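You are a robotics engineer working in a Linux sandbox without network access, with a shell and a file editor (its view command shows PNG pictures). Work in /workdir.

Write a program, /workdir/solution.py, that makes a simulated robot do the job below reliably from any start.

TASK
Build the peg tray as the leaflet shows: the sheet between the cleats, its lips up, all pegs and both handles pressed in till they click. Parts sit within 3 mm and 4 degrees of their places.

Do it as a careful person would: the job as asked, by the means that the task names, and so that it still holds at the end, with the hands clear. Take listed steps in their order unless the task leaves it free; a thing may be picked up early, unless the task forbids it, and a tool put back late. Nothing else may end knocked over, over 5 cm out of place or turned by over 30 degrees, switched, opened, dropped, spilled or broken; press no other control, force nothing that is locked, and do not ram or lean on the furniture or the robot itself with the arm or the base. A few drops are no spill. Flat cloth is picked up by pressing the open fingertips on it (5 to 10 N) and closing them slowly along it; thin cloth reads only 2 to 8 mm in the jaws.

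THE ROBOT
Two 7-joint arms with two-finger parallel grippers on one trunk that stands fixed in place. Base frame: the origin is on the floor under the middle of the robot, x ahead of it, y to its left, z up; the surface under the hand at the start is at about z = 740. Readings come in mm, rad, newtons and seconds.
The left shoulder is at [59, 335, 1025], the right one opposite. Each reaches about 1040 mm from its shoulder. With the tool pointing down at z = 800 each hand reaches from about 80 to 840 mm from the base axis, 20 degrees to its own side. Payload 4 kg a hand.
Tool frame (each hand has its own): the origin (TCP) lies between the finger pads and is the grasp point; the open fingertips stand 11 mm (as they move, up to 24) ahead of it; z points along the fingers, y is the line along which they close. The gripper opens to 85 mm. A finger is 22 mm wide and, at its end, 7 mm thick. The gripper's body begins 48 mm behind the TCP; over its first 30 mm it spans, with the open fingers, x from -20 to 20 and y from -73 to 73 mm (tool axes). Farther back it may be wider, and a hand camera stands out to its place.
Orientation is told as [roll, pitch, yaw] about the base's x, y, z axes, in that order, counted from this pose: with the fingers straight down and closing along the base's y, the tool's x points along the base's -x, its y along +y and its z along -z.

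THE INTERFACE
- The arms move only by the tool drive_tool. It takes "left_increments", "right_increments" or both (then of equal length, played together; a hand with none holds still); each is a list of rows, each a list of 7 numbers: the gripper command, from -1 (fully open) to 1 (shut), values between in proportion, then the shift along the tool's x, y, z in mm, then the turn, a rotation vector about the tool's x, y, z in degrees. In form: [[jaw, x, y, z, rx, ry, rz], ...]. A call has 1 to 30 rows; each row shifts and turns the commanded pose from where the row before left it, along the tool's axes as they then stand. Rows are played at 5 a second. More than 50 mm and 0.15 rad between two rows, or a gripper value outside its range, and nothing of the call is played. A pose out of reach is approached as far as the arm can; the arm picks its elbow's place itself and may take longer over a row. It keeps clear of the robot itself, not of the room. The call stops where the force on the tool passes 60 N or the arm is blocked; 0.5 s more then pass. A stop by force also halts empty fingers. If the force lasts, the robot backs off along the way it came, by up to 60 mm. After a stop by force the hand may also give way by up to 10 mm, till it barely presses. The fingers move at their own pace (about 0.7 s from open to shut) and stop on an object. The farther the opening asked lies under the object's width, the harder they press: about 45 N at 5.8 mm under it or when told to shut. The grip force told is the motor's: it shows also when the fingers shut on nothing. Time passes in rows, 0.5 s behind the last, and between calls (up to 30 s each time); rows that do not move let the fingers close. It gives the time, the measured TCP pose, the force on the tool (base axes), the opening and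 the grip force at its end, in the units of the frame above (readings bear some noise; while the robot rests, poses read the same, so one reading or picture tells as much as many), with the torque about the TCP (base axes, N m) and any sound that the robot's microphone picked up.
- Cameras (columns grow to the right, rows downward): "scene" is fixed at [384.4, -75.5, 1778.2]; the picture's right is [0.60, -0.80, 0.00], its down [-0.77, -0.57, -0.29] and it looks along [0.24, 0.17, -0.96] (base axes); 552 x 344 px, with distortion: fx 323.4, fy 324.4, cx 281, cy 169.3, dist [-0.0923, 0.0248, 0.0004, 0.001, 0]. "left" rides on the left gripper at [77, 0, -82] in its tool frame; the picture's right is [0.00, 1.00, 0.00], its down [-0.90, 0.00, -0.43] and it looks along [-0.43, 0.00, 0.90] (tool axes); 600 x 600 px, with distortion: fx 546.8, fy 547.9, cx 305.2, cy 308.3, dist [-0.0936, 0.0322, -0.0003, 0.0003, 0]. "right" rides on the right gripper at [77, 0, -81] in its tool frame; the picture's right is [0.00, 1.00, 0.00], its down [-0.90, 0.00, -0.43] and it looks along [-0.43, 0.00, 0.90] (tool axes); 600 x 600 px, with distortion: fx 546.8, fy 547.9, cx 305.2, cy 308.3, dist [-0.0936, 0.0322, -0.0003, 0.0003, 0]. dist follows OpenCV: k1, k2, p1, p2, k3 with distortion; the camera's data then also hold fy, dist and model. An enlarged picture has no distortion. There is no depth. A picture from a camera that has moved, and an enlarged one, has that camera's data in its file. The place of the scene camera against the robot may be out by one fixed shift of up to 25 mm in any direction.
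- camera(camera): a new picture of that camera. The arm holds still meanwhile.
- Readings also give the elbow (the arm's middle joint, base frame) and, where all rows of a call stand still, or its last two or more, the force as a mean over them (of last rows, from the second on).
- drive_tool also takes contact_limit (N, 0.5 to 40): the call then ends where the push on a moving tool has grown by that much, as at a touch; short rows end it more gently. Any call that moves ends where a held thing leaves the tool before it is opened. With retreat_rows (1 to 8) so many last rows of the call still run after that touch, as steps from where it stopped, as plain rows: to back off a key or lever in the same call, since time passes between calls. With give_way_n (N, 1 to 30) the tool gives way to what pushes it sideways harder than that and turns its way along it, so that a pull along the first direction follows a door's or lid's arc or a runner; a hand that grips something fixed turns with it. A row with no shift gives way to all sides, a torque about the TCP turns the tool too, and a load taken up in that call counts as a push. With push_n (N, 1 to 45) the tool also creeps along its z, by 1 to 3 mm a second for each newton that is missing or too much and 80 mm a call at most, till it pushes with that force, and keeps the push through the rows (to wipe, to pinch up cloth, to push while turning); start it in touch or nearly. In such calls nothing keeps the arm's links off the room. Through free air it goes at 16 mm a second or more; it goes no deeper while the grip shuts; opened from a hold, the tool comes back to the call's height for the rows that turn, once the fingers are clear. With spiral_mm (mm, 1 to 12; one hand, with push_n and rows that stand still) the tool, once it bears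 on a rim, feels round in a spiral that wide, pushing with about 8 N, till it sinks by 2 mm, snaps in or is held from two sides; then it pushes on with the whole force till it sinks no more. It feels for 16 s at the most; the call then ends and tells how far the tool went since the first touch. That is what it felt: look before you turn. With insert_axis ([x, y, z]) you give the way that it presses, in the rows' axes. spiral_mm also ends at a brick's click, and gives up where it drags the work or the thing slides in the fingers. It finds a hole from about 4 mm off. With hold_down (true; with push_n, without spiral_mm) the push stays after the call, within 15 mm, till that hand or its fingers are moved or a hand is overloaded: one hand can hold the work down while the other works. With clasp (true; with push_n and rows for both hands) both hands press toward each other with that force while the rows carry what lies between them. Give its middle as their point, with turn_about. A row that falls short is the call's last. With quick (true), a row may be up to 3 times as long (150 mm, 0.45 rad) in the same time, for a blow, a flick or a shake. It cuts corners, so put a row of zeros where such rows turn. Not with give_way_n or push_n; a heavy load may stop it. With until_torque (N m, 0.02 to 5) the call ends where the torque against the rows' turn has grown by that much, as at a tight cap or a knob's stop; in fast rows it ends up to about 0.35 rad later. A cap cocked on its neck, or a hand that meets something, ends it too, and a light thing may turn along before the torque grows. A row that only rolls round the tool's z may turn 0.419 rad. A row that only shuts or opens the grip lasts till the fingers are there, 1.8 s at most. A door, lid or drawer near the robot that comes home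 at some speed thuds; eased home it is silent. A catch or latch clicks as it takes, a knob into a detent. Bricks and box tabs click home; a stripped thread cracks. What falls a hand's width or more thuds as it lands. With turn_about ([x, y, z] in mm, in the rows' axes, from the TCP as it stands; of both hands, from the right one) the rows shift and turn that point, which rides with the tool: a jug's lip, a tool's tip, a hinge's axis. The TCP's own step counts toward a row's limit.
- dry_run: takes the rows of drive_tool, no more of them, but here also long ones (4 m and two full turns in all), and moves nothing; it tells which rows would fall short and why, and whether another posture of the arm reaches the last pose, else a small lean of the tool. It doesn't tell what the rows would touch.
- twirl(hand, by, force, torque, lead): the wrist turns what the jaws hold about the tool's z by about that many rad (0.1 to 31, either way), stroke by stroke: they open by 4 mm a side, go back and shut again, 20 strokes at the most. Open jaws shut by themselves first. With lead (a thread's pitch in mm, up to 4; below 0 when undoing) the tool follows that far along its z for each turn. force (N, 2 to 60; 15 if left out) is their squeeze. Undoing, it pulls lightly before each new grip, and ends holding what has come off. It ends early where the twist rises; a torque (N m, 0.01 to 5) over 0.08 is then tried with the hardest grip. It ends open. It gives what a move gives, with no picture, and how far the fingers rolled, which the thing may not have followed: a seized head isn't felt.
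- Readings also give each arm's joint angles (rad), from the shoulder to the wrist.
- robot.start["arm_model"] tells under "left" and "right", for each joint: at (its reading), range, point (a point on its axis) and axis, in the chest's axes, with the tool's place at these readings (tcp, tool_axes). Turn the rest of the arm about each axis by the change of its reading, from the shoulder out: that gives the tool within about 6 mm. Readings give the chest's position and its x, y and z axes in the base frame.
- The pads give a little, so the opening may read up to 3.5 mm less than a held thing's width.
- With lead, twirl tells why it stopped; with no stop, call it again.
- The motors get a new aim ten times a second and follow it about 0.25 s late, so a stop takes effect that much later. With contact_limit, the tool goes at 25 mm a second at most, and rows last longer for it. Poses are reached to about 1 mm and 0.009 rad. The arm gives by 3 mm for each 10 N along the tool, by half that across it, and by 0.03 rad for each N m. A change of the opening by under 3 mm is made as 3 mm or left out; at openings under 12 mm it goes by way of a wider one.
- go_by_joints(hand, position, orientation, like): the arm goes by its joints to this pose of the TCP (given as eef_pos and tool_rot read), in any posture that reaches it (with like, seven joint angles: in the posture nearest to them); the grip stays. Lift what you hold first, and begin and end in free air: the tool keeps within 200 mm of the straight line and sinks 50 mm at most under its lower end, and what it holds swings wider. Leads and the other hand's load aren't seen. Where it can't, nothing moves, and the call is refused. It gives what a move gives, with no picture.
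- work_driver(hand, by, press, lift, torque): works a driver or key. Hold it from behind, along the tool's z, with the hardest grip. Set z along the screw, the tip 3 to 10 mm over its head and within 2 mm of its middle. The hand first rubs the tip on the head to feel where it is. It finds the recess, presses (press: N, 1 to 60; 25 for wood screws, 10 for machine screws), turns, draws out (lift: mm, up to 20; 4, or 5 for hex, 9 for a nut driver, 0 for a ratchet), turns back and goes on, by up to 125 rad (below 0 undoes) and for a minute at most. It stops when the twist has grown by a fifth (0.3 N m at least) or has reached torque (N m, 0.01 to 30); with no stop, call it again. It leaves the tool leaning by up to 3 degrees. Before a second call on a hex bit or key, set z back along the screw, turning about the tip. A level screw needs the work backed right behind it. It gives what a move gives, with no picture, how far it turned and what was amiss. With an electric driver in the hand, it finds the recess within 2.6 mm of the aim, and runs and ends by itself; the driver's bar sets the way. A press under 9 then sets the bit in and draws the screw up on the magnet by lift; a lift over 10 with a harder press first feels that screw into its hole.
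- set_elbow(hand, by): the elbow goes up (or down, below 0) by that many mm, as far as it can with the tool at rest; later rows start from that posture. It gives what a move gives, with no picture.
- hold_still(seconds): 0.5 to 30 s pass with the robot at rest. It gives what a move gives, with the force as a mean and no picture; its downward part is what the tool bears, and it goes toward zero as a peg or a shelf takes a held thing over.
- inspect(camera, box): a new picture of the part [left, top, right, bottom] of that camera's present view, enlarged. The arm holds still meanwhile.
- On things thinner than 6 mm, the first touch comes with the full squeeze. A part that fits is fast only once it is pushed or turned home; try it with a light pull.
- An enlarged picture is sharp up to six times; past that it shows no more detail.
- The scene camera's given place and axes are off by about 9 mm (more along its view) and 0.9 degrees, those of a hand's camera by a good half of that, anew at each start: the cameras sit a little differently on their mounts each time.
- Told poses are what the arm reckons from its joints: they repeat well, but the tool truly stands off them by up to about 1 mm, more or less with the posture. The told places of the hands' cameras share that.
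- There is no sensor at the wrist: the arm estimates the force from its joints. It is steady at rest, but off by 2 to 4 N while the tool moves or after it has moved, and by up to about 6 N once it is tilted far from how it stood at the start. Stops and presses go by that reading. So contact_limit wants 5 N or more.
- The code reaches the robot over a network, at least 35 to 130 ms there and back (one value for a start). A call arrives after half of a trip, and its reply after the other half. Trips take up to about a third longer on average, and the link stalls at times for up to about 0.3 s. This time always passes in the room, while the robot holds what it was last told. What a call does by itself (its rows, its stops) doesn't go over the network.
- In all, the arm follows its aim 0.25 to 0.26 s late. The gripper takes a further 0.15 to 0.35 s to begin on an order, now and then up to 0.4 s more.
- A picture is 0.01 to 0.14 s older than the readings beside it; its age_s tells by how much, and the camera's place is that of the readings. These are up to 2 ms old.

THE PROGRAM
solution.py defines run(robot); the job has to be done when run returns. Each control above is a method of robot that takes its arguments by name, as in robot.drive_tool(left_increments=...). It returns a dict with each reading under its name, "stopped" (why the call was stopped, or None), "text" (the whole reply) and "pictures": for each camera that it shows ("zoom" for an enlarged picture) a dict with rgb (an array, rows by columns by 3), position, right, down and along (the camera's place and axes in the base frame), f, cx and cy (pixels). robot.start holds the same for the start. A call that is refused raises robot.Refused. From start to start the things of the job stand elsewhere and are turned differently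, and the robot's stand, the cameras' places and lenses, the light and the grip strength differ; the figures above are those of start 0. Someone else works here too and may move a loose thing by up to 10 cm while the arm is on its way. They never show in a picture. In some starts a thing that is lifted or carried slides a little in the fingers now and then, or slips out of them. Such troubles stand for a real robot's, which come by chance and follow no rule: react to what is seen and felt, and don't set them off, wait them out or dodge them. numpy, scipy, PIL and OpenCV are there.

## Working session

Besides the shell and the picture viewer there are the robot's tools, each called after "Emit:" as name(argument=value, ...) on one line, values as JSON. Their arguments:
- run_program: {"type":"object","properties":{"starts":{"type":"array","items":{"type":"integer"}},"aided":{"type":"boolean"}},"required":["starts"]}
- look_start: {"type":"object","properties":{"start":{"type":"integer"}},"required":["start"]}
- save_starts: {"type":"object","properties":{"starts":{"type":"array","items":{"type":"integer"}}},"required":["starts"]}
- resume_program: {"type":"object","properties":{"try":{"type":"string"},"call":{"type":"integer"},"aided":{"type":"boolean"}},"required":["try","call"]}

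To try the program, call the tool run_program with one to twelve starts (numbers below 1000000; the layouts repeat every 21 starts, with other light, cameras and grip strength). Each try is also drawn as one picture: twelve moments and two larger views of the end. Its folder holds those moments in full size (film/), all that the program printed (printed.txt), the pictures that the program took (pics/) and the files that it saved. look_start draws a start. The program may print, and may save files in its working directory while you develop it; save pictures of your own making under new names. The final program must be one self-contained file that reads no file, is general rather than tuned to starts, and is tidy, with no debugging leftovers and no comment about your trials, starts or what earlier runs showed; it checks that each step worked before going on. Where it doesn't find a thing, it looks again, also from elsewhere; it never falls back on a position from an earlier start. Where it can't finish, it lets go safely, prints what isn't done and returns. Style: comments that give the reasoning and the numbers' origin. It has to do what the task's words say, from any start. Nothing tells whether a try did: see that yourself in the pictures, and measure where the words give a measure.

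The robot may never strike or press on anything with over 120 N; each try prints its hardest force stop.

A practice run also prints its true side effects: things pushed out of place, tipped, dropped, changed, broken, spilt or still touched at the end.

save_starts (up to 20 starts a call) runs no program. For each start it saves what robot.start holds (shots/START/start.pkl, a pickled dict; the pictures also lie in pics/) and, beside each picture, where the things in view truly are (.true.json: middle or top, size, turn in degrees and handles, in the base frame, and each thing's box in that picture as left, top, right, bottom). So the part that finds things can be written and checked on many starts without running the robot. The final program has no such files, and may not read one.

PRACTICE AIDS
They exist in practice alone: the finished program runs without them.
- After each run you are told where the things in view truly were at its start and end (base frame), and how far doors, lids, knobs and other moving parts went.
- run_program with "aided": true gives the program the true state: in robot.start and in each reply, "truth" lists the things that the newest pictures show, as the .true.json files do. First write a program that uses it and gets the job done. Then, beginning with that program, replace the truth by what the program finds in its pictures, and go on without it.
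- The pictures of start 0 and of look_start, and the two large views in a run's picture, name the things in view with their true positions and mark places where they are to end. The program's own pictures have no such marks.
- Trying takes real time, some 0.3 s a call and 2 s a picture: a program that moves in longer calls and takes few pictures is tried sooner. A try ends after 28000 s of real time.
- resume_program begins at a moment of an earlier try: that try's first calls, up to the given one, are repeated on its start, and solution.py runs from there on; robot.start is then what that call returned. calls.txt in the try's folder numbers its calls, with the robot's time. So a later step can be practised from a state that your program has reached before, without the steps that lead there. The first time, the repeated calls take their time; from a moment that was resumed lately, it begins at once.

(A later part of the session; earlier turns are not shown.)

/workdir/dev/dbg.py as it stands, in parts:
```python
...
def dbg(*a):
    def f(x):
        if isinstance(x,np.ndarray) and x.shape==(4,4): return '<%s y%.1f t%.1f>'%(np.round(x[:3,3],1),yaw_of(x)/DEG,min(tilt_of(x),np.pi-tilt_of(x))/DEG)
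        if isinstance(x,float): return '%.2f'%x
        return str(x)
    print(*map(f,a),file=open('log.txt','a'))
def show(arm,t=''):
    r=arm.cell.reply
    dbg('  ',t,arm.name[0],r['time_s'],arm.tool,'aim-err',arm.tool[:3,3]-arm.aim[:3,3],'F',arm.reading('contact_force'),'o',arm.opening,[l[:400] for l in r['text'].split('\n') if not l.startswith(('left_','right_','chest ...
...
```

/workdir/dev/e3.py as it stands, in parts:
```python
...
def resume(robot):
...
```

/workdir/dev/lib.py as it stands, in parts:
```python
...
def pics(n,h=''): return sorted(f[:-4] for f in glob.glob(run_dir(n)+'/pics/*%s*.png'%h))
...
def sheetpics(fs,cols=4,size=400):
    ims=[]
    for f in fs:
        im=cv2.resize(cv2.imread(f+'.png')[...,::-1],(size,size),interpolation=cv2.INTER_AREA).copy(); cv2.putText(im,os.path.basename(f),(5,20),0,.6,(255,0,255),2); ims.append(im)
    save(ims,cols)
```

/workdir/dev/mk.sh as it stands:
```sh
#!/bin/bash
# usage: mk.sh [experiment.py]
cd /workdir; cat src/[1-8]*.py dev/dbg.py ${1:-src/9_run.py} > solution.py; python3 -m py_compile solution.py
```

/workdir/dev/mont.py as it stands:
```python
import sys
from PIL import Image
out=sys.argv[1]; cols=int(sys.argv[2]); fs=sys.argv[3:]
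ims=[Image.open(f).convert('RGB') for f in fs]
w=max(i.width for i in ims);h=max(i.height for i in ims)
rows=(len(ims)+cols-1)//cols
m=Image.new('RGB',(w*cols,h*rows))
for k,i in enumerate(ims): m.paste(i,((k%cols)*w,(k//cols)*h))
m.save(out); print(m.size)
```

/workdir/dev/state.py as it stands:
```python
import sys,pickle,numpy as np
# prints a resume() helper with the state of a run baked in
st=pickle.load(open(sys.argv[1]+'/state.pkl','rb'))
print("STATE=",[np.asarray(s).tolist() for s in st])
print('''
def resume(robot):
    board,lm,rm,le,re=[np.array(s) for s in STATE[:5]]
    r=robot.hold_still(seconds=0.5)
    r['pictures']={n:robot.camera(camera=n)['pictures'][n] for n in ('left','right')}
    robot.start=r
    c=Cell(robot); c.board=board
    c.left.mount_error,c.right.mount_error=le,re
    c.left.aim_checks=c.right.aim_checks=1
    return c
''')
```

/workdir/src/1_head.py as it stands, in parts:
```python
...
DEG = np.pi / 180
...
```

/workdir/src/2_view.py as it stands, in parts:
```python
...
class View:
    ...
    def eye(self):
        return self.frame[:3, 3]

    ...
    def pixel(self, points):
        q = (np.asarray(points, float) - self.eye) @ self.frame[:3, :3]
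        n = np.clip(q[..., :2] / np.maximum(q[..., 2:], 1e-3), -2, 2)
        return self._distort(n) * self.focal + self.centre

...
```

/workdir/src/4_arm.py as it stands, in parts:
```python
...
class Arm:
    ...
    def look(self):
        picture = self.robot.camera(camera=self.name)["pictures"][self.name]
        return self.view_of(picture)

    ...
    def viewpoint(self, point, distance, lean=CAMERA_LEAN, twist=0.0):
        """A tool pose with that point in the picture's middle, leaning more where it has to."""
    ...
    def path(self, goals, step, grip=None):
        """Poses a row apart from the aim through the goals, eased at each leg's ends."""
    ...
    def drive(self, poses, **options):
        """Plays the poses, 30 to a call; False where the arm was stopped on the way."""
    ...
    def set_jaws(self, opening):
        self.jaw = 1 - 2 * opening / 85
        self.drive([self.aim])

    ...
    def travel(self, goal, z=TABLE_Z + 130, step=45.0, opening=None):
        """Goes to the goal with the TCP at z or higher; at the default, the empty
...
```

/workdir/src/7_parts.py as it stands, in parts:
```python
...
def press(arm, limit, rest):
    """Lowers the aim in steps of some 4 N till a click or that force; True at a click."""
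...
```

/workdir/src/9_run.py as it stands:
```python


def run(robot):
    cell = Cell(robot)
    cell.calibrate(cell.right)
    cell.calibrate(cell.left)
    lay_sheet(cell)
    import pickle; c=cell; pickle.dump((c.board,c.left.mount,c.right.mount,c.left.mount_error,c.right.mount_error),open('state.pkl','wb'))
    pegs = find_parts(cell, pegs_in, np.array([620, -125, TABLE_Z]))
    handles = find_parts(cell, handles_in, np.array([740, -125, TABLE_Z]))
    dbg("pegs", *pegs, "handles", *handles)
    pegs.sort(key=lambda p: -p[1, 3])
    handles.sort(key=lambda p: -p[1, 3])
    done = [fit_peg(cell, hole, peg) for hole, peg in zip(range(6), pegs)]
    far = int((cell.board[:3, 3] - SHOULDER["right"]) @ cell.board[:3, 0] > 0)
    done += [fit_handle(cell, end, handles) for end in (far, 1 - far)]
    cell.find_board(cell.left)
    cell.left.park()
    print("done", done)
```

```bash
cd /workdir && for s in 0 2; do grep -v -e '^peg ' -e '^PEG' -e 'true-bel' -e '^hole' -e 'sheet in' runs/015_start$s/log.txt | cut -c1-330 | tail -n +8; done
```

```text
laid <[-0.2 -0.9  0.6] y0.0 t0.3>
handle fits <[ 740.  -135.3  756. ] y0.1 t0.0> 0.28 <[902.2 -23.4 756. ] y11.4 t0.0> 0.67 <[667.4  -4.9 756. ] y159.8 t0.0> 0.37 <[740.1 -66.1 756. ] y0.7 t0.0> 0.49 <[533.6 -21.2 756. ] y173.3 t0.0> 0.12
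pegs <[ 605.6 -148.7  758. ] y-0.2 t0.0> <[ 555.7 -148.8  758. ] y1.5 t0.0> <[ 605.5 -100.9  758. ] y0.0 t0.0> <[ 555.6 -101.   758. ] y1.5 t0.0> <[555.5 -53.  758. ] y9.0 t0.0> <[605.5 -53.  758. ] y-2.8 t0.0> handles <[902.2 -23.4 756. ] y11.4 t0.0> <[740.1 -66.1 756. ] y0.7 t0.0>
pressed True 12.9/2,-0,-1 10.1/-0,1,0 9.5/-1,2,3 8.4/-2,1,5 6.0/-2,1,6 5.0/-3,2,10 4.0/-4,2,14 0.4/-4,2,14* 0.4/-5,2,17 0.4/-6,3,20 at <[2.9 0.  0.4] y-0.0 t1.1>
pressed True 12.8/0,-0,1 10.4/-1,-1,2 9.2/-2,0,6 6.2/-0,1,5 5.6/-2,1,9 4.6/-4,2,12 3.8/-5,2,16 0.6/-2,3,12* 0.6/-5,4,18 at <[1.9 0.2 0.6] y0.1 t0.8>
pressed True 12.7/1,-1,-2 11.1/0,0,1 9.7/-0,1,3 8.7/-1,2,6 6.0/-1,2,8 5.3/-2,2,11 4.7/-4,2,13 0.7/-6,1,12* 0.6/-7,2,15 0.3/-4,-0,17 at <[ 2.5 -0.1  0.3] y-0.3 t1.0>
pressed True 12.8/2,-1,1 10.5/1,0,3 9.2/-0,0,6 6.3/-0,-0,6 5.6/-2,1,9 4.7/-3,1,12 3.9/-4,1,16 0.5/-6,1,15* 0.4/-7,1,19 0.3/-9,2,23 at <[-0.2  0.3  0.3] y0.2 t0.8>
pressed True 12.5/2,-1,-2 10.1/1,1,1 9.4/-0,1,4 8.4/-2,1,6 5.5/-2,1,7 5.0/-4,1,10 4.2/-5,1,12 0.5/-3,-2,10* 0.4/-5,-2,15 at <[ 1.1 -0.4  0.4] y0.1 t0.6>
pressed True 12.6/1,-2,1 11.3/3,-1,1 9.4/2,-0,4 6.5/1,1,6 5.9/0,0,10 4.9/-2,-0,14 4.3/-3,0,16 0.1/-3,1,14* 0.0/-4,2,19 -0.0/-6,2,23 at <[ 0.3  0.4 -0. ] y0.2 t1.0>
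HANDLE 1 left <[-5.9  2.9 51.6] y14.6 t40.9> <[902.2 -23.4 756. ] y11.4 t0.0> <[744.7 329.7 756. ] y-20.0 t0.0>
handle <[908.7 -20.7 756. ] y11.0 t0.0> 0.11 socket None
seat <[744.7 329.7 756. ] y-20.0 t0.0> found <[744.9 330.2 756.1] y-19.9 t0.0>
pressed False 10.7/2,-2,-1 7.6/3,-2,-2 4.8/3,-1,-3 1.6/4,-0,-1 -1.2/3,-2,-2 -4.4/2,-0,-1 -7.8/2,-0,-1 -10.9/1,-0,-1 -13.7/1,-1,-2 -16.8/1,-2,-1 -19.7/0,-1,-1 at <[ -0.8   0.6 -19.7] y-0.2 t0.1>
tamped False 6.2/3,-2,-2 3.3/1,-2,-0 0.6/3,0,-1 -2.6/3,-0,-0 -5.7/2,-1,0 -8.6/0,-0,0 -11.7/1,-2,-1 -14.9/1,0,-1 6.10
HANDLE 0 right <[-1.   0.  53.9] y-0.0 t6.0> <[740.1 -66.1 756. ] y0.7 t0.0> <[637.8  34.3 756. ] y-20.0 t0.0>
handle <[740.3 -65.7 756. ] y0.2 t0.0> 0.54 socket None
seat <[637.8  34.3 756. ] y-20.0 t0.0> found None
   spiral r 540.20 <[636.4  39.3 811. ] y-20.4 t8.1> aim-err [0. 0. 0.] F [0.1, 0.2, 0.7] o 9.50 ['the right tool went since the first touch: [-1.6, 3.2, -9.2]', 'stopped in row 2 (right hand): it sank and bears again, or is held from two sides; the commanded pose is now the measured one']
pressed False 10.9/-1,-0,1 10.6/-1,-0,4 10.5/-1,-0,7 9.9/-2,-0,11 0.6/-1,-0,4 0.5/-2,-1,8 0.3/-2,-2,12 -0.4/-3,-1,15 -0.6/-4,-2,18 -0.7/-6,-3,22 -0.8/-8,-4,27 -2.3/-10,-4,29 -4.5/-7,-4,30 -7.5/-6,-5,31 -10.2/-6,-4,30 -12.9/-6,-4,30 -24.9/0,-1,19 at <[  3.9   7.5 -24.9] y-0.7 t2.8>
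tamped True 10.8/-6,1,14 10.7/-7,0,18 10.5/-9,-1,21 9.8/-10,0,23 6.0/-7,0,22 3.0/-6,0,23 -0.0/-6,-2,23* 9.90
laid <[0.  0.1 0.4] y-0.3 t0.0>
handle fits <[ 739.4 -185.5  756. ] y0.2 t0.0> 0.54 <[ 739.2 -115.7  756. ] y0.5 t0.0> 0.40 <[916.9  29.3 756. ] y16.7 t0.0> 0.33 <[693.4  36.2 756. ] y1.3 t0.0> 0.30 <[541.4 -35.  756. ] y175.7 t0.0> 0.02
pegs <[ 604.4 -198.   758. ] y0.8 t0.0> <[ 604.4 -150.1  758. ] y0.4 t0.0> <[ 554.5 -198.   758. ] y1.9 t0.0> <[ 554.5 -150.2  758. ] y1.1 t0.0> <[ 604.4 -102.3  758. ] y-0.4 t0.0> <[ 554.4 -102.3  758. ] y-0.2 t0.0> handles <[ 739.4 -185.5  756. ] y0.2 t0.0>
pressed True 12.5/-1,1,-0 10.5/1,1,2 8.9/-0,2,4 6.2/-1,1,5 5.4/-2,2,10 4.2/-3,2,13 0.0/-3,2,11* 0.1/-3,2,14 -0.0/-6,3,19 at <[ 0.6 -0.3 -0. ] y-0.2 t0.5>
pressed True 12.5/-2,1,-1 10.1/-2,1,2 9.0/-2,2,4 6.1/-2,2,5 5.6/-4,2,9 4.4/-6,2,13 -0.0/-4,3,10* -0.1/-6,3,15 -0.2/-9,4,20 at <[ 0.5  0.3 -0.2] y0.4 t0.6>
pressed True 12.3/-1,2,-0 10.2/-1,2,1 9.3/-2,2,4 6.4/-2,2,4 5.7/-4,2,7 4.9/-6,3,10 4.2/-7,3,13 0.2/-5,3,11* 0.3/-7,4,15 0.2/-6,3,17 at <[2.3 0.1 0.2] y0.0 t0.8>
pressed True 13.4/-2,0,-1 10.8/-2,1,0 9.7/-2,1,2 6.5/-2,1,4 5.9/-4,1,6 5.1/-6,2,10 4.2/-7,2,13 0.0/-6,3,11* 0.0/-8,3,16 -0.0/-9,4,19 at <[ 0.9  0.9 -0. ] y-0.2 t0.4>
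pressed True 12.5/-1,0,-0 10.5/-1,1,2 9.2/-2,1,4 6.2/-3,1,4 5.8/-4,1,7 5.2/-6,2,9 4.7/-7,2,12 3.8/-9,2,15 0.0/-6,3,13* 0.0/-8,4,16 0.1/-9,4,19 at <[1.  0.1 0.1] y-0.1 t0.9>
pressed True 12.7/-1,-0,-1 10.5/-2,0,1 9.8/-3,0,3 8.4/-4,1,5 5.9/-4,1,6 5.4/-6,1,8 4.5/-7,1,12 0.5/-6,1,10* 0.3/-9,1,14 0.3/-10,1,17 at <[1.8 0.5 0.3] y0.0 t0.9>
HANDLE 1 left <[-2.6  4.8 52.4] y7.6 t33.2> <[ 739.4 -185.5  756. ] y0.2 t0.0> <[866.4 181.2 756. ] y91.1 t0.0>
handle <[ 739.7 -185.5  756. ] y-0.1 t0.0> 0.82 socket <[ 740.3 -185.8  756.1] y-0.2 t0.0>
seat <[866.4 181.2 756. ] y91.1 t0.0> found <[866.6 181.6 756.1] y91.1 t0.0>
pressed True 11.0/-0,1,-2 8.1/0,2,-3 5.5/-1,2,-1 1.9/-0,1,-2 1.4/-2,1,2 1.4/-2,1,4 1.5/-3,1,7 1.0/-4,1,9 1.1/-3,2,12 0.1/-4,3,12* 0.1/-6,3,17 0.1/-7,3,19 at <[ 0.2 -3.5  0.1] y-0.2 t1.2>
```

```bash
cd /workdir && grep -A12 'HANDLE 0' runs/015_start0/log.txt | grep true-b; cat > /tmp/t.py <<'E'
exec(open('dev/lib.py').read())
f=pics((15,0),'right')[-5:]+pics((15,2),'left')[-3:]
sheetpics(f,4,400)
E
python3 /tmp/t.py
```

```text
   true-believed [-0.4   0.13  0.4 ] tilt 0 yaw -90.00 0.28
   true-believed [-0.09  0.07  0.7 ] tilt 0 yaw -110.00 -19.88
```

View /tmp/a.png

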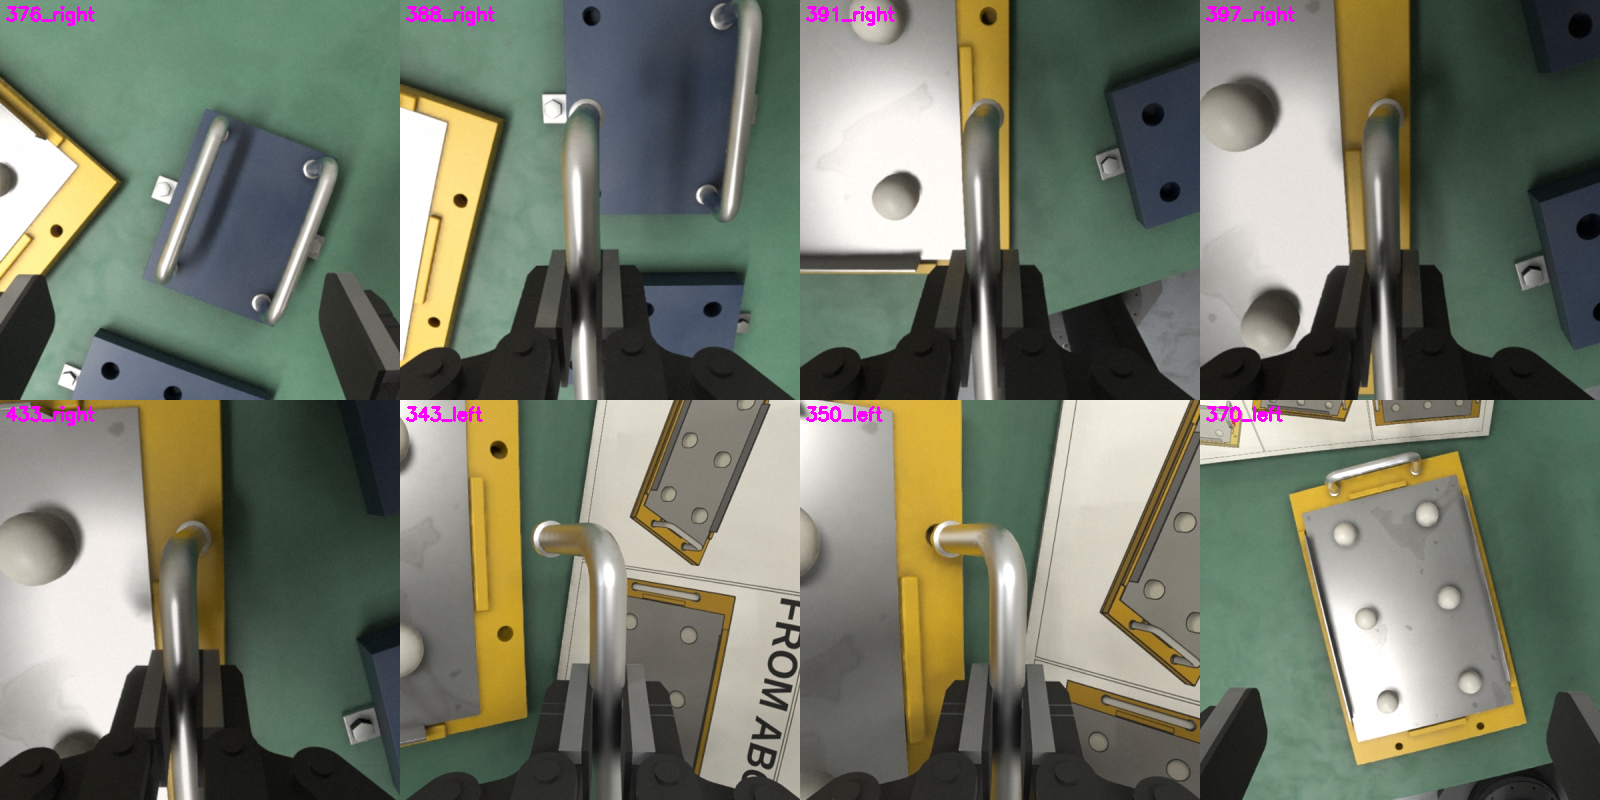

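```bash
cd /workdir && grep -n -B1 -A1 ' 540.2 ' runs/015_start0/calls.txt; (python3 dev/state.py runs/015_start0; cat <<'E'
def run(robot):
    c=resume(robot); a=c.right; o=c.left
    P=np.array([637.,38,776])
    t=o.viewpoint(P,330,80*DEG); o.travel(t,opening=85)
    def zoom():
        v=o.look(); px=v.pixel(P); o.robot.inspect(camera='left',box=[int(px[0]-120),int(px[1]-120),int(px[0]+120),int(px[1]+120)])
    zoom(); show(a)
    a.jaw=1; a.log,a.G,a.Z=[],np.eye(4),811-0.6
    press(a,22,0); dbg(*a.log); zoom()
    a.drive(a.path([a.tool],5)); a.set_jaws(26); show(a); zoom()
    a.set_jaws(0); show(a); a.log=[]
    press(a,26,0); dbg(*a.log); zoom()
    a.drive(a.path([a.tool],5)); a.set_jaws(26); show(a)
E
) > dev/e3.py; dev/mk.sh dev/e3.py
```

```text
360-360 536.2 s drive_tool
361:361 540.2 s drive_tool
362-362 541.4 s drive_tool
```

Emit:
resume_program(try="015_start0", call=361)

```text
start 0: the program crashed; ended at 544 s after 4 calls; force stops 0; side effects: pt handle0 is still touched; picture: runs/016_start0/film.png
truly, at the start (base frame, mm): tray board middle [682.0, 187.0, 750.0], turned -110.0 degrees; facing sheet middle [685.0, 534.0, 749.0], turned 174.0 degrees; locating peg middle [555.0, -52.0, 761.0], turned -90.0 degrees; locating peg middle [555.0, -100.0, 761.0], turned -90.0 degrees; locating peg middle [555.0, -148.0, 761.0], turned -90.0 degrees; locating peg middle [605.0, -52.0, 761.0], turned -90.0 degrees; locating peg middle [605.0, -100.0, 761.0], turned -90.0 degrees; locating peg middle [605.0, -148.0, 761.0], turned -90.0 degrees; carrying handle middle [740.0, -65.0, 775.0], turned -90.0 degrees; carrying handle middle [740.0, -135.0, 775.0], turned -90.0 degrees
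truly, at the end (base frame, mm): tray board middle [691.0, 184.0, 750.0], turned -110.0 degrees; facing sheet middle [692.0, 183.0, 765.0], turned 70.0 degrees; locating peg middle [703.0, 73.0, 762.0], turned -75.0 degrees; locating peg middle [645.0, 200.0, 762.0], turned -62.0 degrees; locating peg middle [679.0, 294.0, 761.0], turned -50.0 degrees; locating peg middle [611.0, 106.0, 762.0], turned -78.0 degrees; locating peg middle [771.0, 261.0, 762.0], turned -54.0 degrees; carrying handle middle [637.0, 37.0, 777.0], turned -110.0 degrees; carrying handle middle [740.0, -135.0, 775.0], turned -90.0 degrees; leaflet middle [1016.0, 180.0, 873.0], turned -97.0 degrees
Traceback (most recent call last):
  File "solution.py", line 1065, in run
    t=o.viewpoint(P,330,80*DEG); o.travel(t,opening=85)
                                 ~~~~~~~~^^^^^^^^^^^^^^
  File "solution.py", line 672, in travel
    self.go(*legs, goal, step=step)
    ~~~~~~~^^^^^^^^^^^^^^^^^^^^^^^^
  File "solution.py", line 629, in go
    if not self.drive(poses + poses[-1:]):
           ~~~~~~~~~~^^^^^^^^^^^^^^^^^^^^
  File "solution.py", line 621, in drive
    raise Setback(f"the {self.name} arm can't reach there")
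<run_path>.Setback: the left arm can't reach there
```

```bash
cd /workdir && cut -c1-300 runs/016_start0/log.txt; python3 dev/mont.py /tmp/a.png 2 $(ls runs/016_start0/pics/*zoom*.png | tail -4)
```

```text
   SHORT l 544.30 <[488.8 308.6 926.1] y3.6 t52.5> aim-err [0. 0. 0.] F [0.6, -1.1, -0.9] o 85.10 ['left hand out of reach, approached as far as the arm can: row 9 (row 9: joint 4 at its end (1 is at the shoulder); short by 39.0 mm and 0.122 rad)']ls: cannot access 'runs/016_start0/pics/*zoom*.png': No such file or directory
Traceback (most recent call last):
  File "/workdir/dev/mont.py", line 5, in <module>
    w=max(i.width for i in ims);h=max(i.height for i in ims)
ValueError: max() iterable argument is empty
```

View /tmp/a.png

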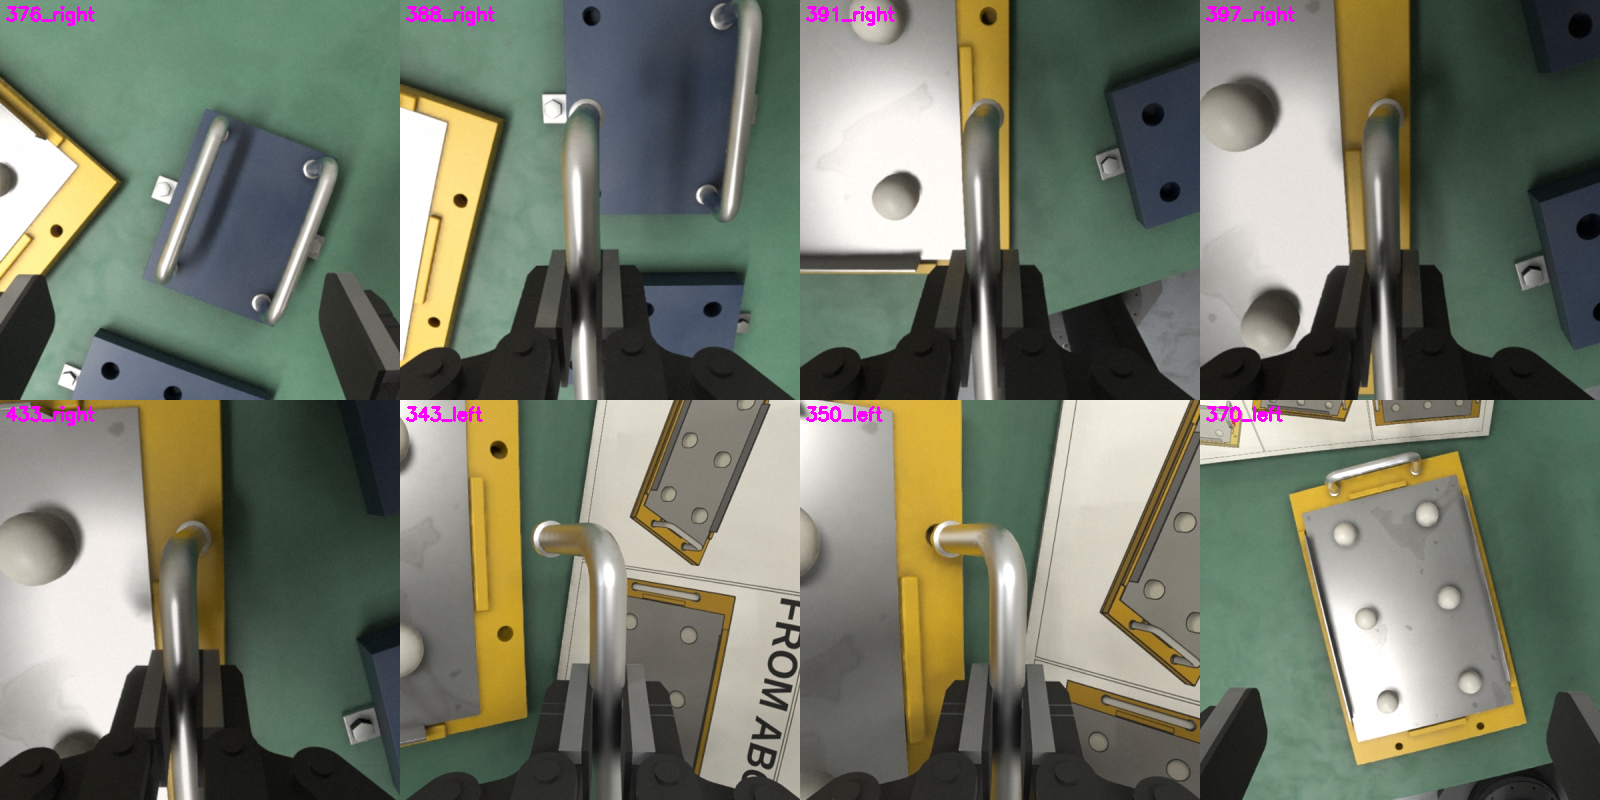

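```bash
cd /workdir; ls; ls src dev runs; wc -l src/*; cat src/1_head.py src/2_view.py
```

```text
__pycache__
dev
pics
runs
shots
solution.py
src
start0
dev:
base.py
corrL.npy
dbg.py
e1.py
e2.py
e3.py
e4.py
geo.py
lay.py
lib.py
m1.py
m2.py
m3.py
mk.sh
mont.py
pk2png.py
state.py
t1.py
t2.py

runs:
002_start0
003_start0
004_start0
005_start0
006_start0
007_start0
008_start0
009_start0
009_start11
010_start0
010_start11
011_start0
012_start0
013_start0
014_start13
014_start15
014_start2
014_start5
014_start7
014_start8
015_start0
015_start2
016_start0

src:
1_head.py
2_view.py
3_solid.py
4_arm.py
5_cell.py
6_sheet.py
7_parts.py
9_run.py
  106 src/1_head.py
  271 src/2_view.py
  105 src/3_solid.py
  202 src/4_arm.py
   89 src/5_cell.py
   74 src/6_sheet.py
  183 src/7_parts.py
   19 src/9_run.py
 1049 total
"""Builds the peg tray in the leaflet's order: sheet, six pegs, two handles.

Lengths are in mm, angles in rad, poses are 4 x 4 matrices in the base frame.
A part's own origin lies where it meets the face that it sits on, z up; the
long side of board, sheet and handle is x.
"""
import itertools

import cv2
import numpy as np
from scipy.ndimage import map_coordinates, maximum_filter
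from scipy.optimize import least_squares
from scipy.spatial.transform import Rotation

DEG = np.pi / 180
UP = np.array([0.0, 0.0, 1.0])

# The parts' sizes, measured in the hand cameras' pictures and by touch.
TABLE_Z = 740.0
BOARD_Z = TABLE_Z + 16.0
PEG_STAND_Z, HANDLE_STAND_Z = TABLE_Z + 18.0, TABLE_Z + 16.0
BOARD_HALF = np.array([168.0, 105.0])
SHEET_HALF = np.array([140.0, 95.0])
SHEET_THICK = 2.0
LIP_Y = SHEET_HALF[1] - SHEET_THICK / 2
PEG_HOLES = np.array([[x, y, 0.0] for x in (-100, 0, 100) for y in (-49, 49)])
HANDLE_HOLES = np.array([[x, y, 0.0] for x in (-157, 157) for y in (-50, 50)])
PEG_HOLE_R, HANDLE_HOLE_R, SHEET_HOLE_R = 6.4, 4.3, 7.0
HEAD_R, HEAD_SIDE, HEAD_TOP, STEM_R, STEM_LONG = 12.8, 12.0, 20.0, 6.0, 13.0
BAR_R, BAR_Z, LEG_X, BEND_R, COLLAR_R, PIN_R, PIN_LONG = 4.7, 44.0, 50.0, 10.0, 6.5, 4.0, 11.0

# The robot: shoulders from the task, link lengths from its arm model.
SHOULDER = {"left": np.array([59.0, 335.0, 1025.0]), "right": np.array([59.0, -335.0, 1025.0])}
WRIST_BACK = 309.4      # from the TCP back to the wrist's bend
ARM_REACH = 712.0       # shoulder to wrist; 735 is dead straight and can't be steered
FINGERTIP = 23.5        # ahead of the TCP at openings under 40 mm
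POINTING_DOWN = np.diag([-1.0, 1.0, -1.0])
CAMERA_LEAN = 25.5 * DEG    # between the fingers and the hand camera's line of sight


class Setback(Exception):
    """A step didn't work; it may work when it is begun again."""


def wrap(angle):
    return (angle + np.pi) % (2 * np.pi) - np.pi


def unit(v):
    return v / np.maximum(np.linalg.norm(v, axis=-1, keepdims=True), 1e-9)


def turn(vector):
    return Rotation.from_rotvec(vector).as_matrix()


def pose(position=(0, 0, 0), axes=np.eye(3)):
    out = np.eye(4)
    out[:3, :3], out[:3, 3] = axes, position
    return out


def upright(x, y, z, yaw=0.0):
    return pose((x, y, z), turn(yaw * UP))


def yaw_of(frame):
    return np.arctan2(frame[1, 0], frame[0, 0])


def tilt_of(frame):
    return np.arccos(np.clip(frame[2, 2], -1, 1))


def apply(frame, points):
    return np.asarray(points, float) @ frame[:3, :3].T + frame[:3, 3]


def inverse(frame):
    return pose(-frame[:3, :3].T @ frame[:3, 3], frame[:3, :3].T)


def shifted(frame, by):
    return pose(frame[:3, 3] + by, frame[:3, :3])


def nudged(frame, six):
    """The frame, moved along and turned about its own axes."""
    return frame @ pose(six[:3], turn(six[3:]))


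def gap(a, b):
    """Distance and angle between two poses."""
    return (np.linalg.norm(a[:3, 3] - b[:3, 3]),
            Rotation.from_matrix(a[:3, :3].T @ b[:3, :3]).magnitude())


def circle(count):
    a = np.linspace(0, 2 * np.pi, count, endpoint=False)
    return np.stack([np.cos(a), np.sin(a), 0 * a], -1)


def grid(xs, ys, z=0.0):
    return np.array([[x, y, z] for x in xs for y in ys], float)


# ---------------------------------------------------------------- pictures

def told_frame(picture):
    u, _, v = np.linalg.svd(np.c_[picture["right"], picture["down"], picture["along"]])
    return pose(picture["position"], u @ v)


class View:
    """One picture with the geometry of its camera."""

    def __init__(self, picture, mount_error=np.zeros(6), tool=None, opening=85.0):
        self.rgb = np.asarray(picture["rgb"], np.float32)
        self.size = np.array(self.rgb.shape[1::-1])
        self.told = told_frame(picture)
        self.frame = nudged(self.told, mount_error)
        self.focal = np.array([picture["f"], picture.get("fy", picture["f"])])
        self.centre = np.array([picture["cx"], picture["cy"]])
        self.lens = np.asarray(picture.get("dist", np.zeros(5)), float)
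        self.tool, self.opening = tool, opening
        soft = cv2.GaussianBlur(self.rgb, (0, 0), 0.7)
        # The root keeps the glints on metal from outweighing its outline.
        root = 20 * np.sqrt(soft + 4)
        self.slopes = np.concatenate([np.gradient(root, axis=1), np.gradient(root, axis=0)], -1)
        # Ratios of colours hold under any light; the 8 keeps the grain of black out.
        self.log = np.log(soft + 8)

    @property
    def eye(self):
        return self.frame[:3, 3]

    def _distort(self, n):
        x, y = n[..., 0], n[..., 1]
        r = x * x + y * y
        k1, k2, p1, p2, k3 = self.lens
        g = 1 + r * (k1 + r * (k2 + r * k3))
        return np.stack([x * g + 2 * p1 * x * y + p2 * (r + 2 * x * x),
                         y * g + p1 * (r + 2 * y * y) + 2 * p2 * x * y], -1)

    def pixel(self, points):
        q = (np.asarray(points, float) - self.eye) @ self.frame[:3, :3]
        n = np.clip(q[..., :2] / np.maximum(q[..., 2:], 1e-3), -2, 2)
        return self._distort(n) * self.focal + self.centre

    def ray(self, pixels):
        wanted = (np.asarray(pixels, float) - self.centre) / self.focal
        n = wanted.copy()
        for _ in range(8):
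            n += wanted - self._distort(n)
        return unit(np.concatenate([n, np.ones(n.shape[:-1] + (1,))], -1) @ self.frame[:3, :3].T)

    def at_height(self, pixels, z):
        d = self.ray(pixels)
        return self.eye + d * ((z - self.eye[2]) / np.minimum(d[..., 2:], -0.05))

    def scale(self, point):
        """Pixels for each mm at that point."""
        return self.focal[0] / max((point - self.eye) @ self.frame[:3, 2], 1.0)

    def shows(self, points, margin=1.5):
        """Which points lie in the picture and aren't behind the hand's own fingers."""
        points = np.asarray(points, float)
        px = self.pixel(points)
        seen = np.all((px > 3) & (px < self.size - 4), -1)
        if self.tool is None:
            return seen
        to_tool = inverse(self.tool)
        eye = apply(to_tool, self.eye)
        way = apply(to_tool, points) - eye + 1e-9
        half = self.opening / 2
        # The fingers swing on 57 mm links, so their tips draw back as they open.
        tip = FINGERTIP - 57 + np.sqrt(57 ** 2 - (half - 5) ** 2)
        boxes = [([-11, half, tip - 38], [11, half + 7, tip]),
                 ([-8, half, tip - 45], [8, half + 16, tip - 6]),
                 ([-14, 0, -200], [14, 75, tip - 42])]
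        for (low, high), side in itertools.product(boxes, (1, -1)):
            a = ((np.array(low) - margin) * [1, side, 1] - eye) / way
            b = ((np.array(high) + margin) * [1, side, 1] - eye) / way
            enter, leave = np.minimum(a, b).max(-1), np.maximum(a, b).min(-1)
            seen &= ~((enter < leave) & (enter < 1) & (leave > 0))
        return seen

    @staticmethod
    def _sample(image, pixels):
        flat = np.asarray(pixels).reshape(-1, 2).T[::-1]
        out = [map_coordinates(image[..., c], flat, order=1, mode="nearest")
               for c in range(image.shape[2])]
        return np.stack(out, -1).reshape(np.shape(pixels)[:-1] + (-1,))

    def colour(self, points):
        return self._sample(self.log, self.pixel(points))

    def edge_strength(self, pixels, normals):
        """Change of colour for each pixel across an edge, whichever side is the brighter."""
        s = self._sample(self.slopes, pixels)
        return np.linalg.norm(s[..., :3] * normals[..., :1] + s[..., 3:] * normals[..., 1:], axis=-1)

    def best_shift(self, pixels, normals, reach):
        """The shift that lays an outline on the picture's edges."""
        steps = np.arange(-np.ceil(reach), np.ceil(reach) + 1)
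        shifts = grid(steps, steps)[:, :2]
        strength = self.edge_strength(pixels + shifts[:, None], normals)
        # The root lets an edge all the way round count for more than a short, hard one.
        return shifts[np.sqrt(strength).mean(1).argmax()]

    def edges(self, pixels, normals, reach):
        """The edge across each outline point, and whether there is one."""
        steps = np.arange(-reach, reach + 0.01, 0.25)
        strength = self.edge_strength(pixels[:, None] + normals[:, None] * steps[:, None],
                                      normals[:, None])
        peak = strength.max(1, keepdims=True)
        near = abs(steps - steps[strength.argmax(1)][:, None]) <= 1.25
        weight = np.maximum(strength - 0.7 * peak, 1e-9) * near
        offset = (weight * steps).sum(1) / weight.sum(1)
        found = (peak[:, 0] > 4) & (abs(offset) < reach - 0.4)    # grain gives up to 3
        return pixels + normals * offset[:, None], found

    def from_above(self, z, step):
        """The picture laid out on the table's plan at height z: points, colours, what's seen."""
        corners = self.at_height(grid((0, self.size[0]), (0, self.size[1]))[:, :2], z)
        low = np.maximum(corners.min(0)[:2], [380, -600])     # a little more than the table
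        high = np.maximum(np.minimum(corners.max(0)[:2], [1150, 1000]), low + 4 * step)
        x, y = np.meshgrid(np.arange(low[0], high[0], step), np.arange(low[1], high[1], step))
        points = np.stack([x, y, 0 * x + z], -1)
        px = self.pixel(points).astype(np.float32)
        blur = max(0.4 * step * self.scale(points.mean((0, 1))), 0.3)
        colours = cv2.remap(cv2.GaussianBlur(self.log, (0, 0), min(blur, 3)), px[..., 0], px[..., 1],
                            cv2.INTER_LINEAR, borderMode=cv2.BORDER_REPLICATE)
        return points, colours, self.shows(points)


# With log colours, 2G - R - B is 0.5 on the table and 0.05 on grey; R - B is 1.3 on the board.
def is_yellow(c):
    return c[..., 0] - c[..., 2] > 0.6


def is_green(c):
    return (2 * c[..., 1] - c[..., 0] - c[..., 2] > 0.27) & ~is_yellow(c)


def is_blue(c):
    return (c[..., 2] - c[..., 0] > 0.1) & ~is_green(c)


def is_grey(c):
    return ~is_green(c) & ~is_yellow(c)


def patch_means(image, step, span):
    """Offsets (mm) about a point of a plan picture, and a function that gives for each of
    its points the mean over a patch of these offsets."""
    count = int(span / step)
    around = np.stack(np.meshgrid(*[np.arange(-count, count + 1) * step] * 2), -1)
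    image = np.ascontiguousarray(image, np.float32)
    return around, lambda patch: cv2.filter2D(image, -1, (patch / patch.sum()).astype(np.float32))


def peaks(score, least, apart, most):
    """Flat indices of the best local peaks."""
    found = np.flatnonzero((score == maximum_filter(score, 2 * apart + 1)) & (score > least))
    return found[np.argsort(-score.flat[found])][:most]


def spots(view, z, step=2.0):
    """Places at height z of round spots as big as a peg's head and brighter than all around them.
    Brightness is judged in red, of which the table and the stands have little."""
    points, colours, seen = view.from_above(z, step)
    around, mean = patch_means(colours[..., 0], step, 24)
    r = np.linalg.norm(around, axis=-1)
    ring = (r > HEAD_R + 4) & (r < HEAD_R + 9)
    sides = [mean(ring & (around @ way[:2] > 0.8 * r)) for way in circle(8)]
    inner = mean(r < HEAD_R - 1)
    score = (inner - np.sort(sides, 0)[-2]) * seen      # one side may have a bolt or a neighbour
    return points.reshape(-1, 3)[peaks(score, 0.2, 8, 12)]


def bars(view, z, step=2.0):
    """Poses at height z of bright, straight bars as long as a handle's."""
    points, colours, seen = view.from_above(z, step)
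    around, mean = patch_means(colours[..., 0], step, 70)
    yaws, fits, gapless = np.arange(0, 180, 3) * DEG, [], []
    for yaw in yaws:
        x, y = np.moveaxis(around @ turn(yaw * UP)[:2, :2], -1, 0)
        core, beside = abs(y) < 3.5, abs(abs(y) - 9) < 2.5
        ridges = [mean(core & piece) - mean(beside & piece) for piece in (abs(x - at) < 9 for at in range(-45, 46, 18))]
        fits.append(np.mean(ridges, 0))
        gapless.append(np.min(ridges[1:-1], 0))
    best = np.argmax(fits, 0)
    score = np.max(fits, 0) * seen * ~is_yellow(colours) * (np.take_along_axis(np.array(gapless), best[None], 0)[0] > 0.25)
    return [upright(*points.reshape(-1, 3)[k], yaws[best.flat[k]]) for k in peaks(score, 0.35, 15, 5)]


def rim(view, frame, hole, radius, reach):
    """The pixel of a hole's middle, sought within reach mm of its place in frame; or None."""
    ring = circle(40)
    middle = apply(frame, hole)
    seen = view.shows(apply(frame, hole + radius * ring))
    if seen.mean() < 0.7:
        return None
    ring = ring[seen]
    pixels = view.pixel(apply(frame, hole + radius * ring))
    along = view.pixel(apply(frame, hole + radius * ring + 0.1 * np.cross(UP, ring))) - pixels
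    normals = unit(along[:, ::-1] * [1, -1])
    scale = view.scale(middle)
    shift = view.best_shift(pixels, normals, reach * scale)
    edge, found = view.edges(pixels + shift, normals, 1.5 + 0.4 * scale)
    if found.sum() < 24:
        return None
    off, lines = ((edge - pixels) * normals).sum(1)[found], np.c_[normals, np.ones(len(ring))][found]
    fit = least_squares(lambda x: lines @ x - off, [*shift, 0], loss="cauchy", f_scale=0.3)
    if (abs(fit.fun) < 0.5 + 0.1 * scale).sum() < 24 or abs(fit.x[2]) > 0.7 + 0.4 * scale:
        return None
    return view.pixel(middle) + fit.x[:2]


# How far each of a pose's six numbers may stray in a fit: free, or held.
FLAT = np.array([50, 50, 1e-3, 1e-6, 1e-6, 1.0])
LOOSE = np.array([50, 50, 50, 1.0, 1.0, 1.0])


class Plate:
    """A flat thing that is known by the colour along its border and by its holes."""

    def __init__(self, holes, radii, half=None, border=None, own_colour=None):
        self.holes, self.radii = np.array(holes, float), np.array(radii)
        self.half, self.border, self.own_colour = half, border, own_colour

    def search(self, view, z, step=3.0):
        """Its pose to about 3 mm and 1 degree anywhere in the picture, or None: a template
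        asks for its own colour just inside the outline and for another just outside."""
        points, colours, seen = view.from_above(z, step)
        # Unseen places don't vote; the margin keeps the picture's edge from being mirrored.
        votes = np.pad(np.where(self.own_colour(colours), 1, -1) * seen, 70)
        around, mean = patch_means(votes, step, np.hypot(*self.half) + 26)
        best = (0.45, None)     # 1 is a full match, half of the outline in sight gives 0.5
        for yaw in np.arange(0, 180, 2) * DEG:
            out = abs(around @ turn(yaw * UP)[:2, :2]) - self.half
            inside = (out.max(-1) < 0) & (out > -self.border).any(-1)
            outside = (out.max(-1) > 0) & (out.max(-1) < 18)
            match = (mean(inside) - mean(outside))[70:-70, 70:-70] / 2
            if match.max() > best[0]:
                best = (match.max(), upright(*points.reshape(-1, 3)[match.argmax()], yaw))
        return best[1]

    def sightings(self, view, frame, reach):
        """Hole numbers with the pixels at which these holes are seen."""
        found = {i: rim(view, frame, hole, radius, reach)
                 for i, (hole, radius) in enumerate(zip(self.holes, self.radii))}
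        return {i: px for i, px in found.items() if px is not None}

    def measure(self, view, frame, reach=3, freedom=FLAT, least=2):
        """The pose fitted to the holes near frame's, with the holes used; or (None, {})."""
        seen = self.sightings(view, frame, reach)
        while len(seen) >= least:
            holes, pixels = self.holes[list(seen)], np.array(list(seen.values()))
            fit = least_squares(
                lambda x: np.r_[(view.pixel(apply(nudged(frame, x * freedom), holes)) - pixels).ravel(), x],
                np.zeros(6), method="lm")
            fitted = nudged(frame, fit.x * freedom)
            miss = np.hypot(*fit.fun[:-6].reshape(-1, 2).T) / view.scale(fitted[:3, 3])
            if miss.max() < 0.15 * reach + 0.01 * np.ptp(holes, axis=0).max():
                return fitted, seen
            del seen[list(seen)[miss.argmax()]]
        return None, {}


# The sheet leaves 28 mm at the board's ends bare, and 10 along its sides.
BOARD = Plate(np.r_[PEG_HOLES, HANDLE_HOLES], [PEG_HOLE_R] * 6 + [HANDLE_HOLE_R] * 4,
              BOARD_HALF, np.array([24, 8]), is_yellow)
SHEET = Plate(PEG_HOLES, [SHEET_HOLE_R] * 6, SHEET_HALF, np.array([30, 30]), is_grey)
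BOARD_ENDS = Plate(HANDLE_HOLES, [HANDLE_HOLE_R] * 4)
PIN_HOLES = Plate(grid((-LEG_X, LEG_X), [0]), [HANDLE_HOLE_R] * 2)
```

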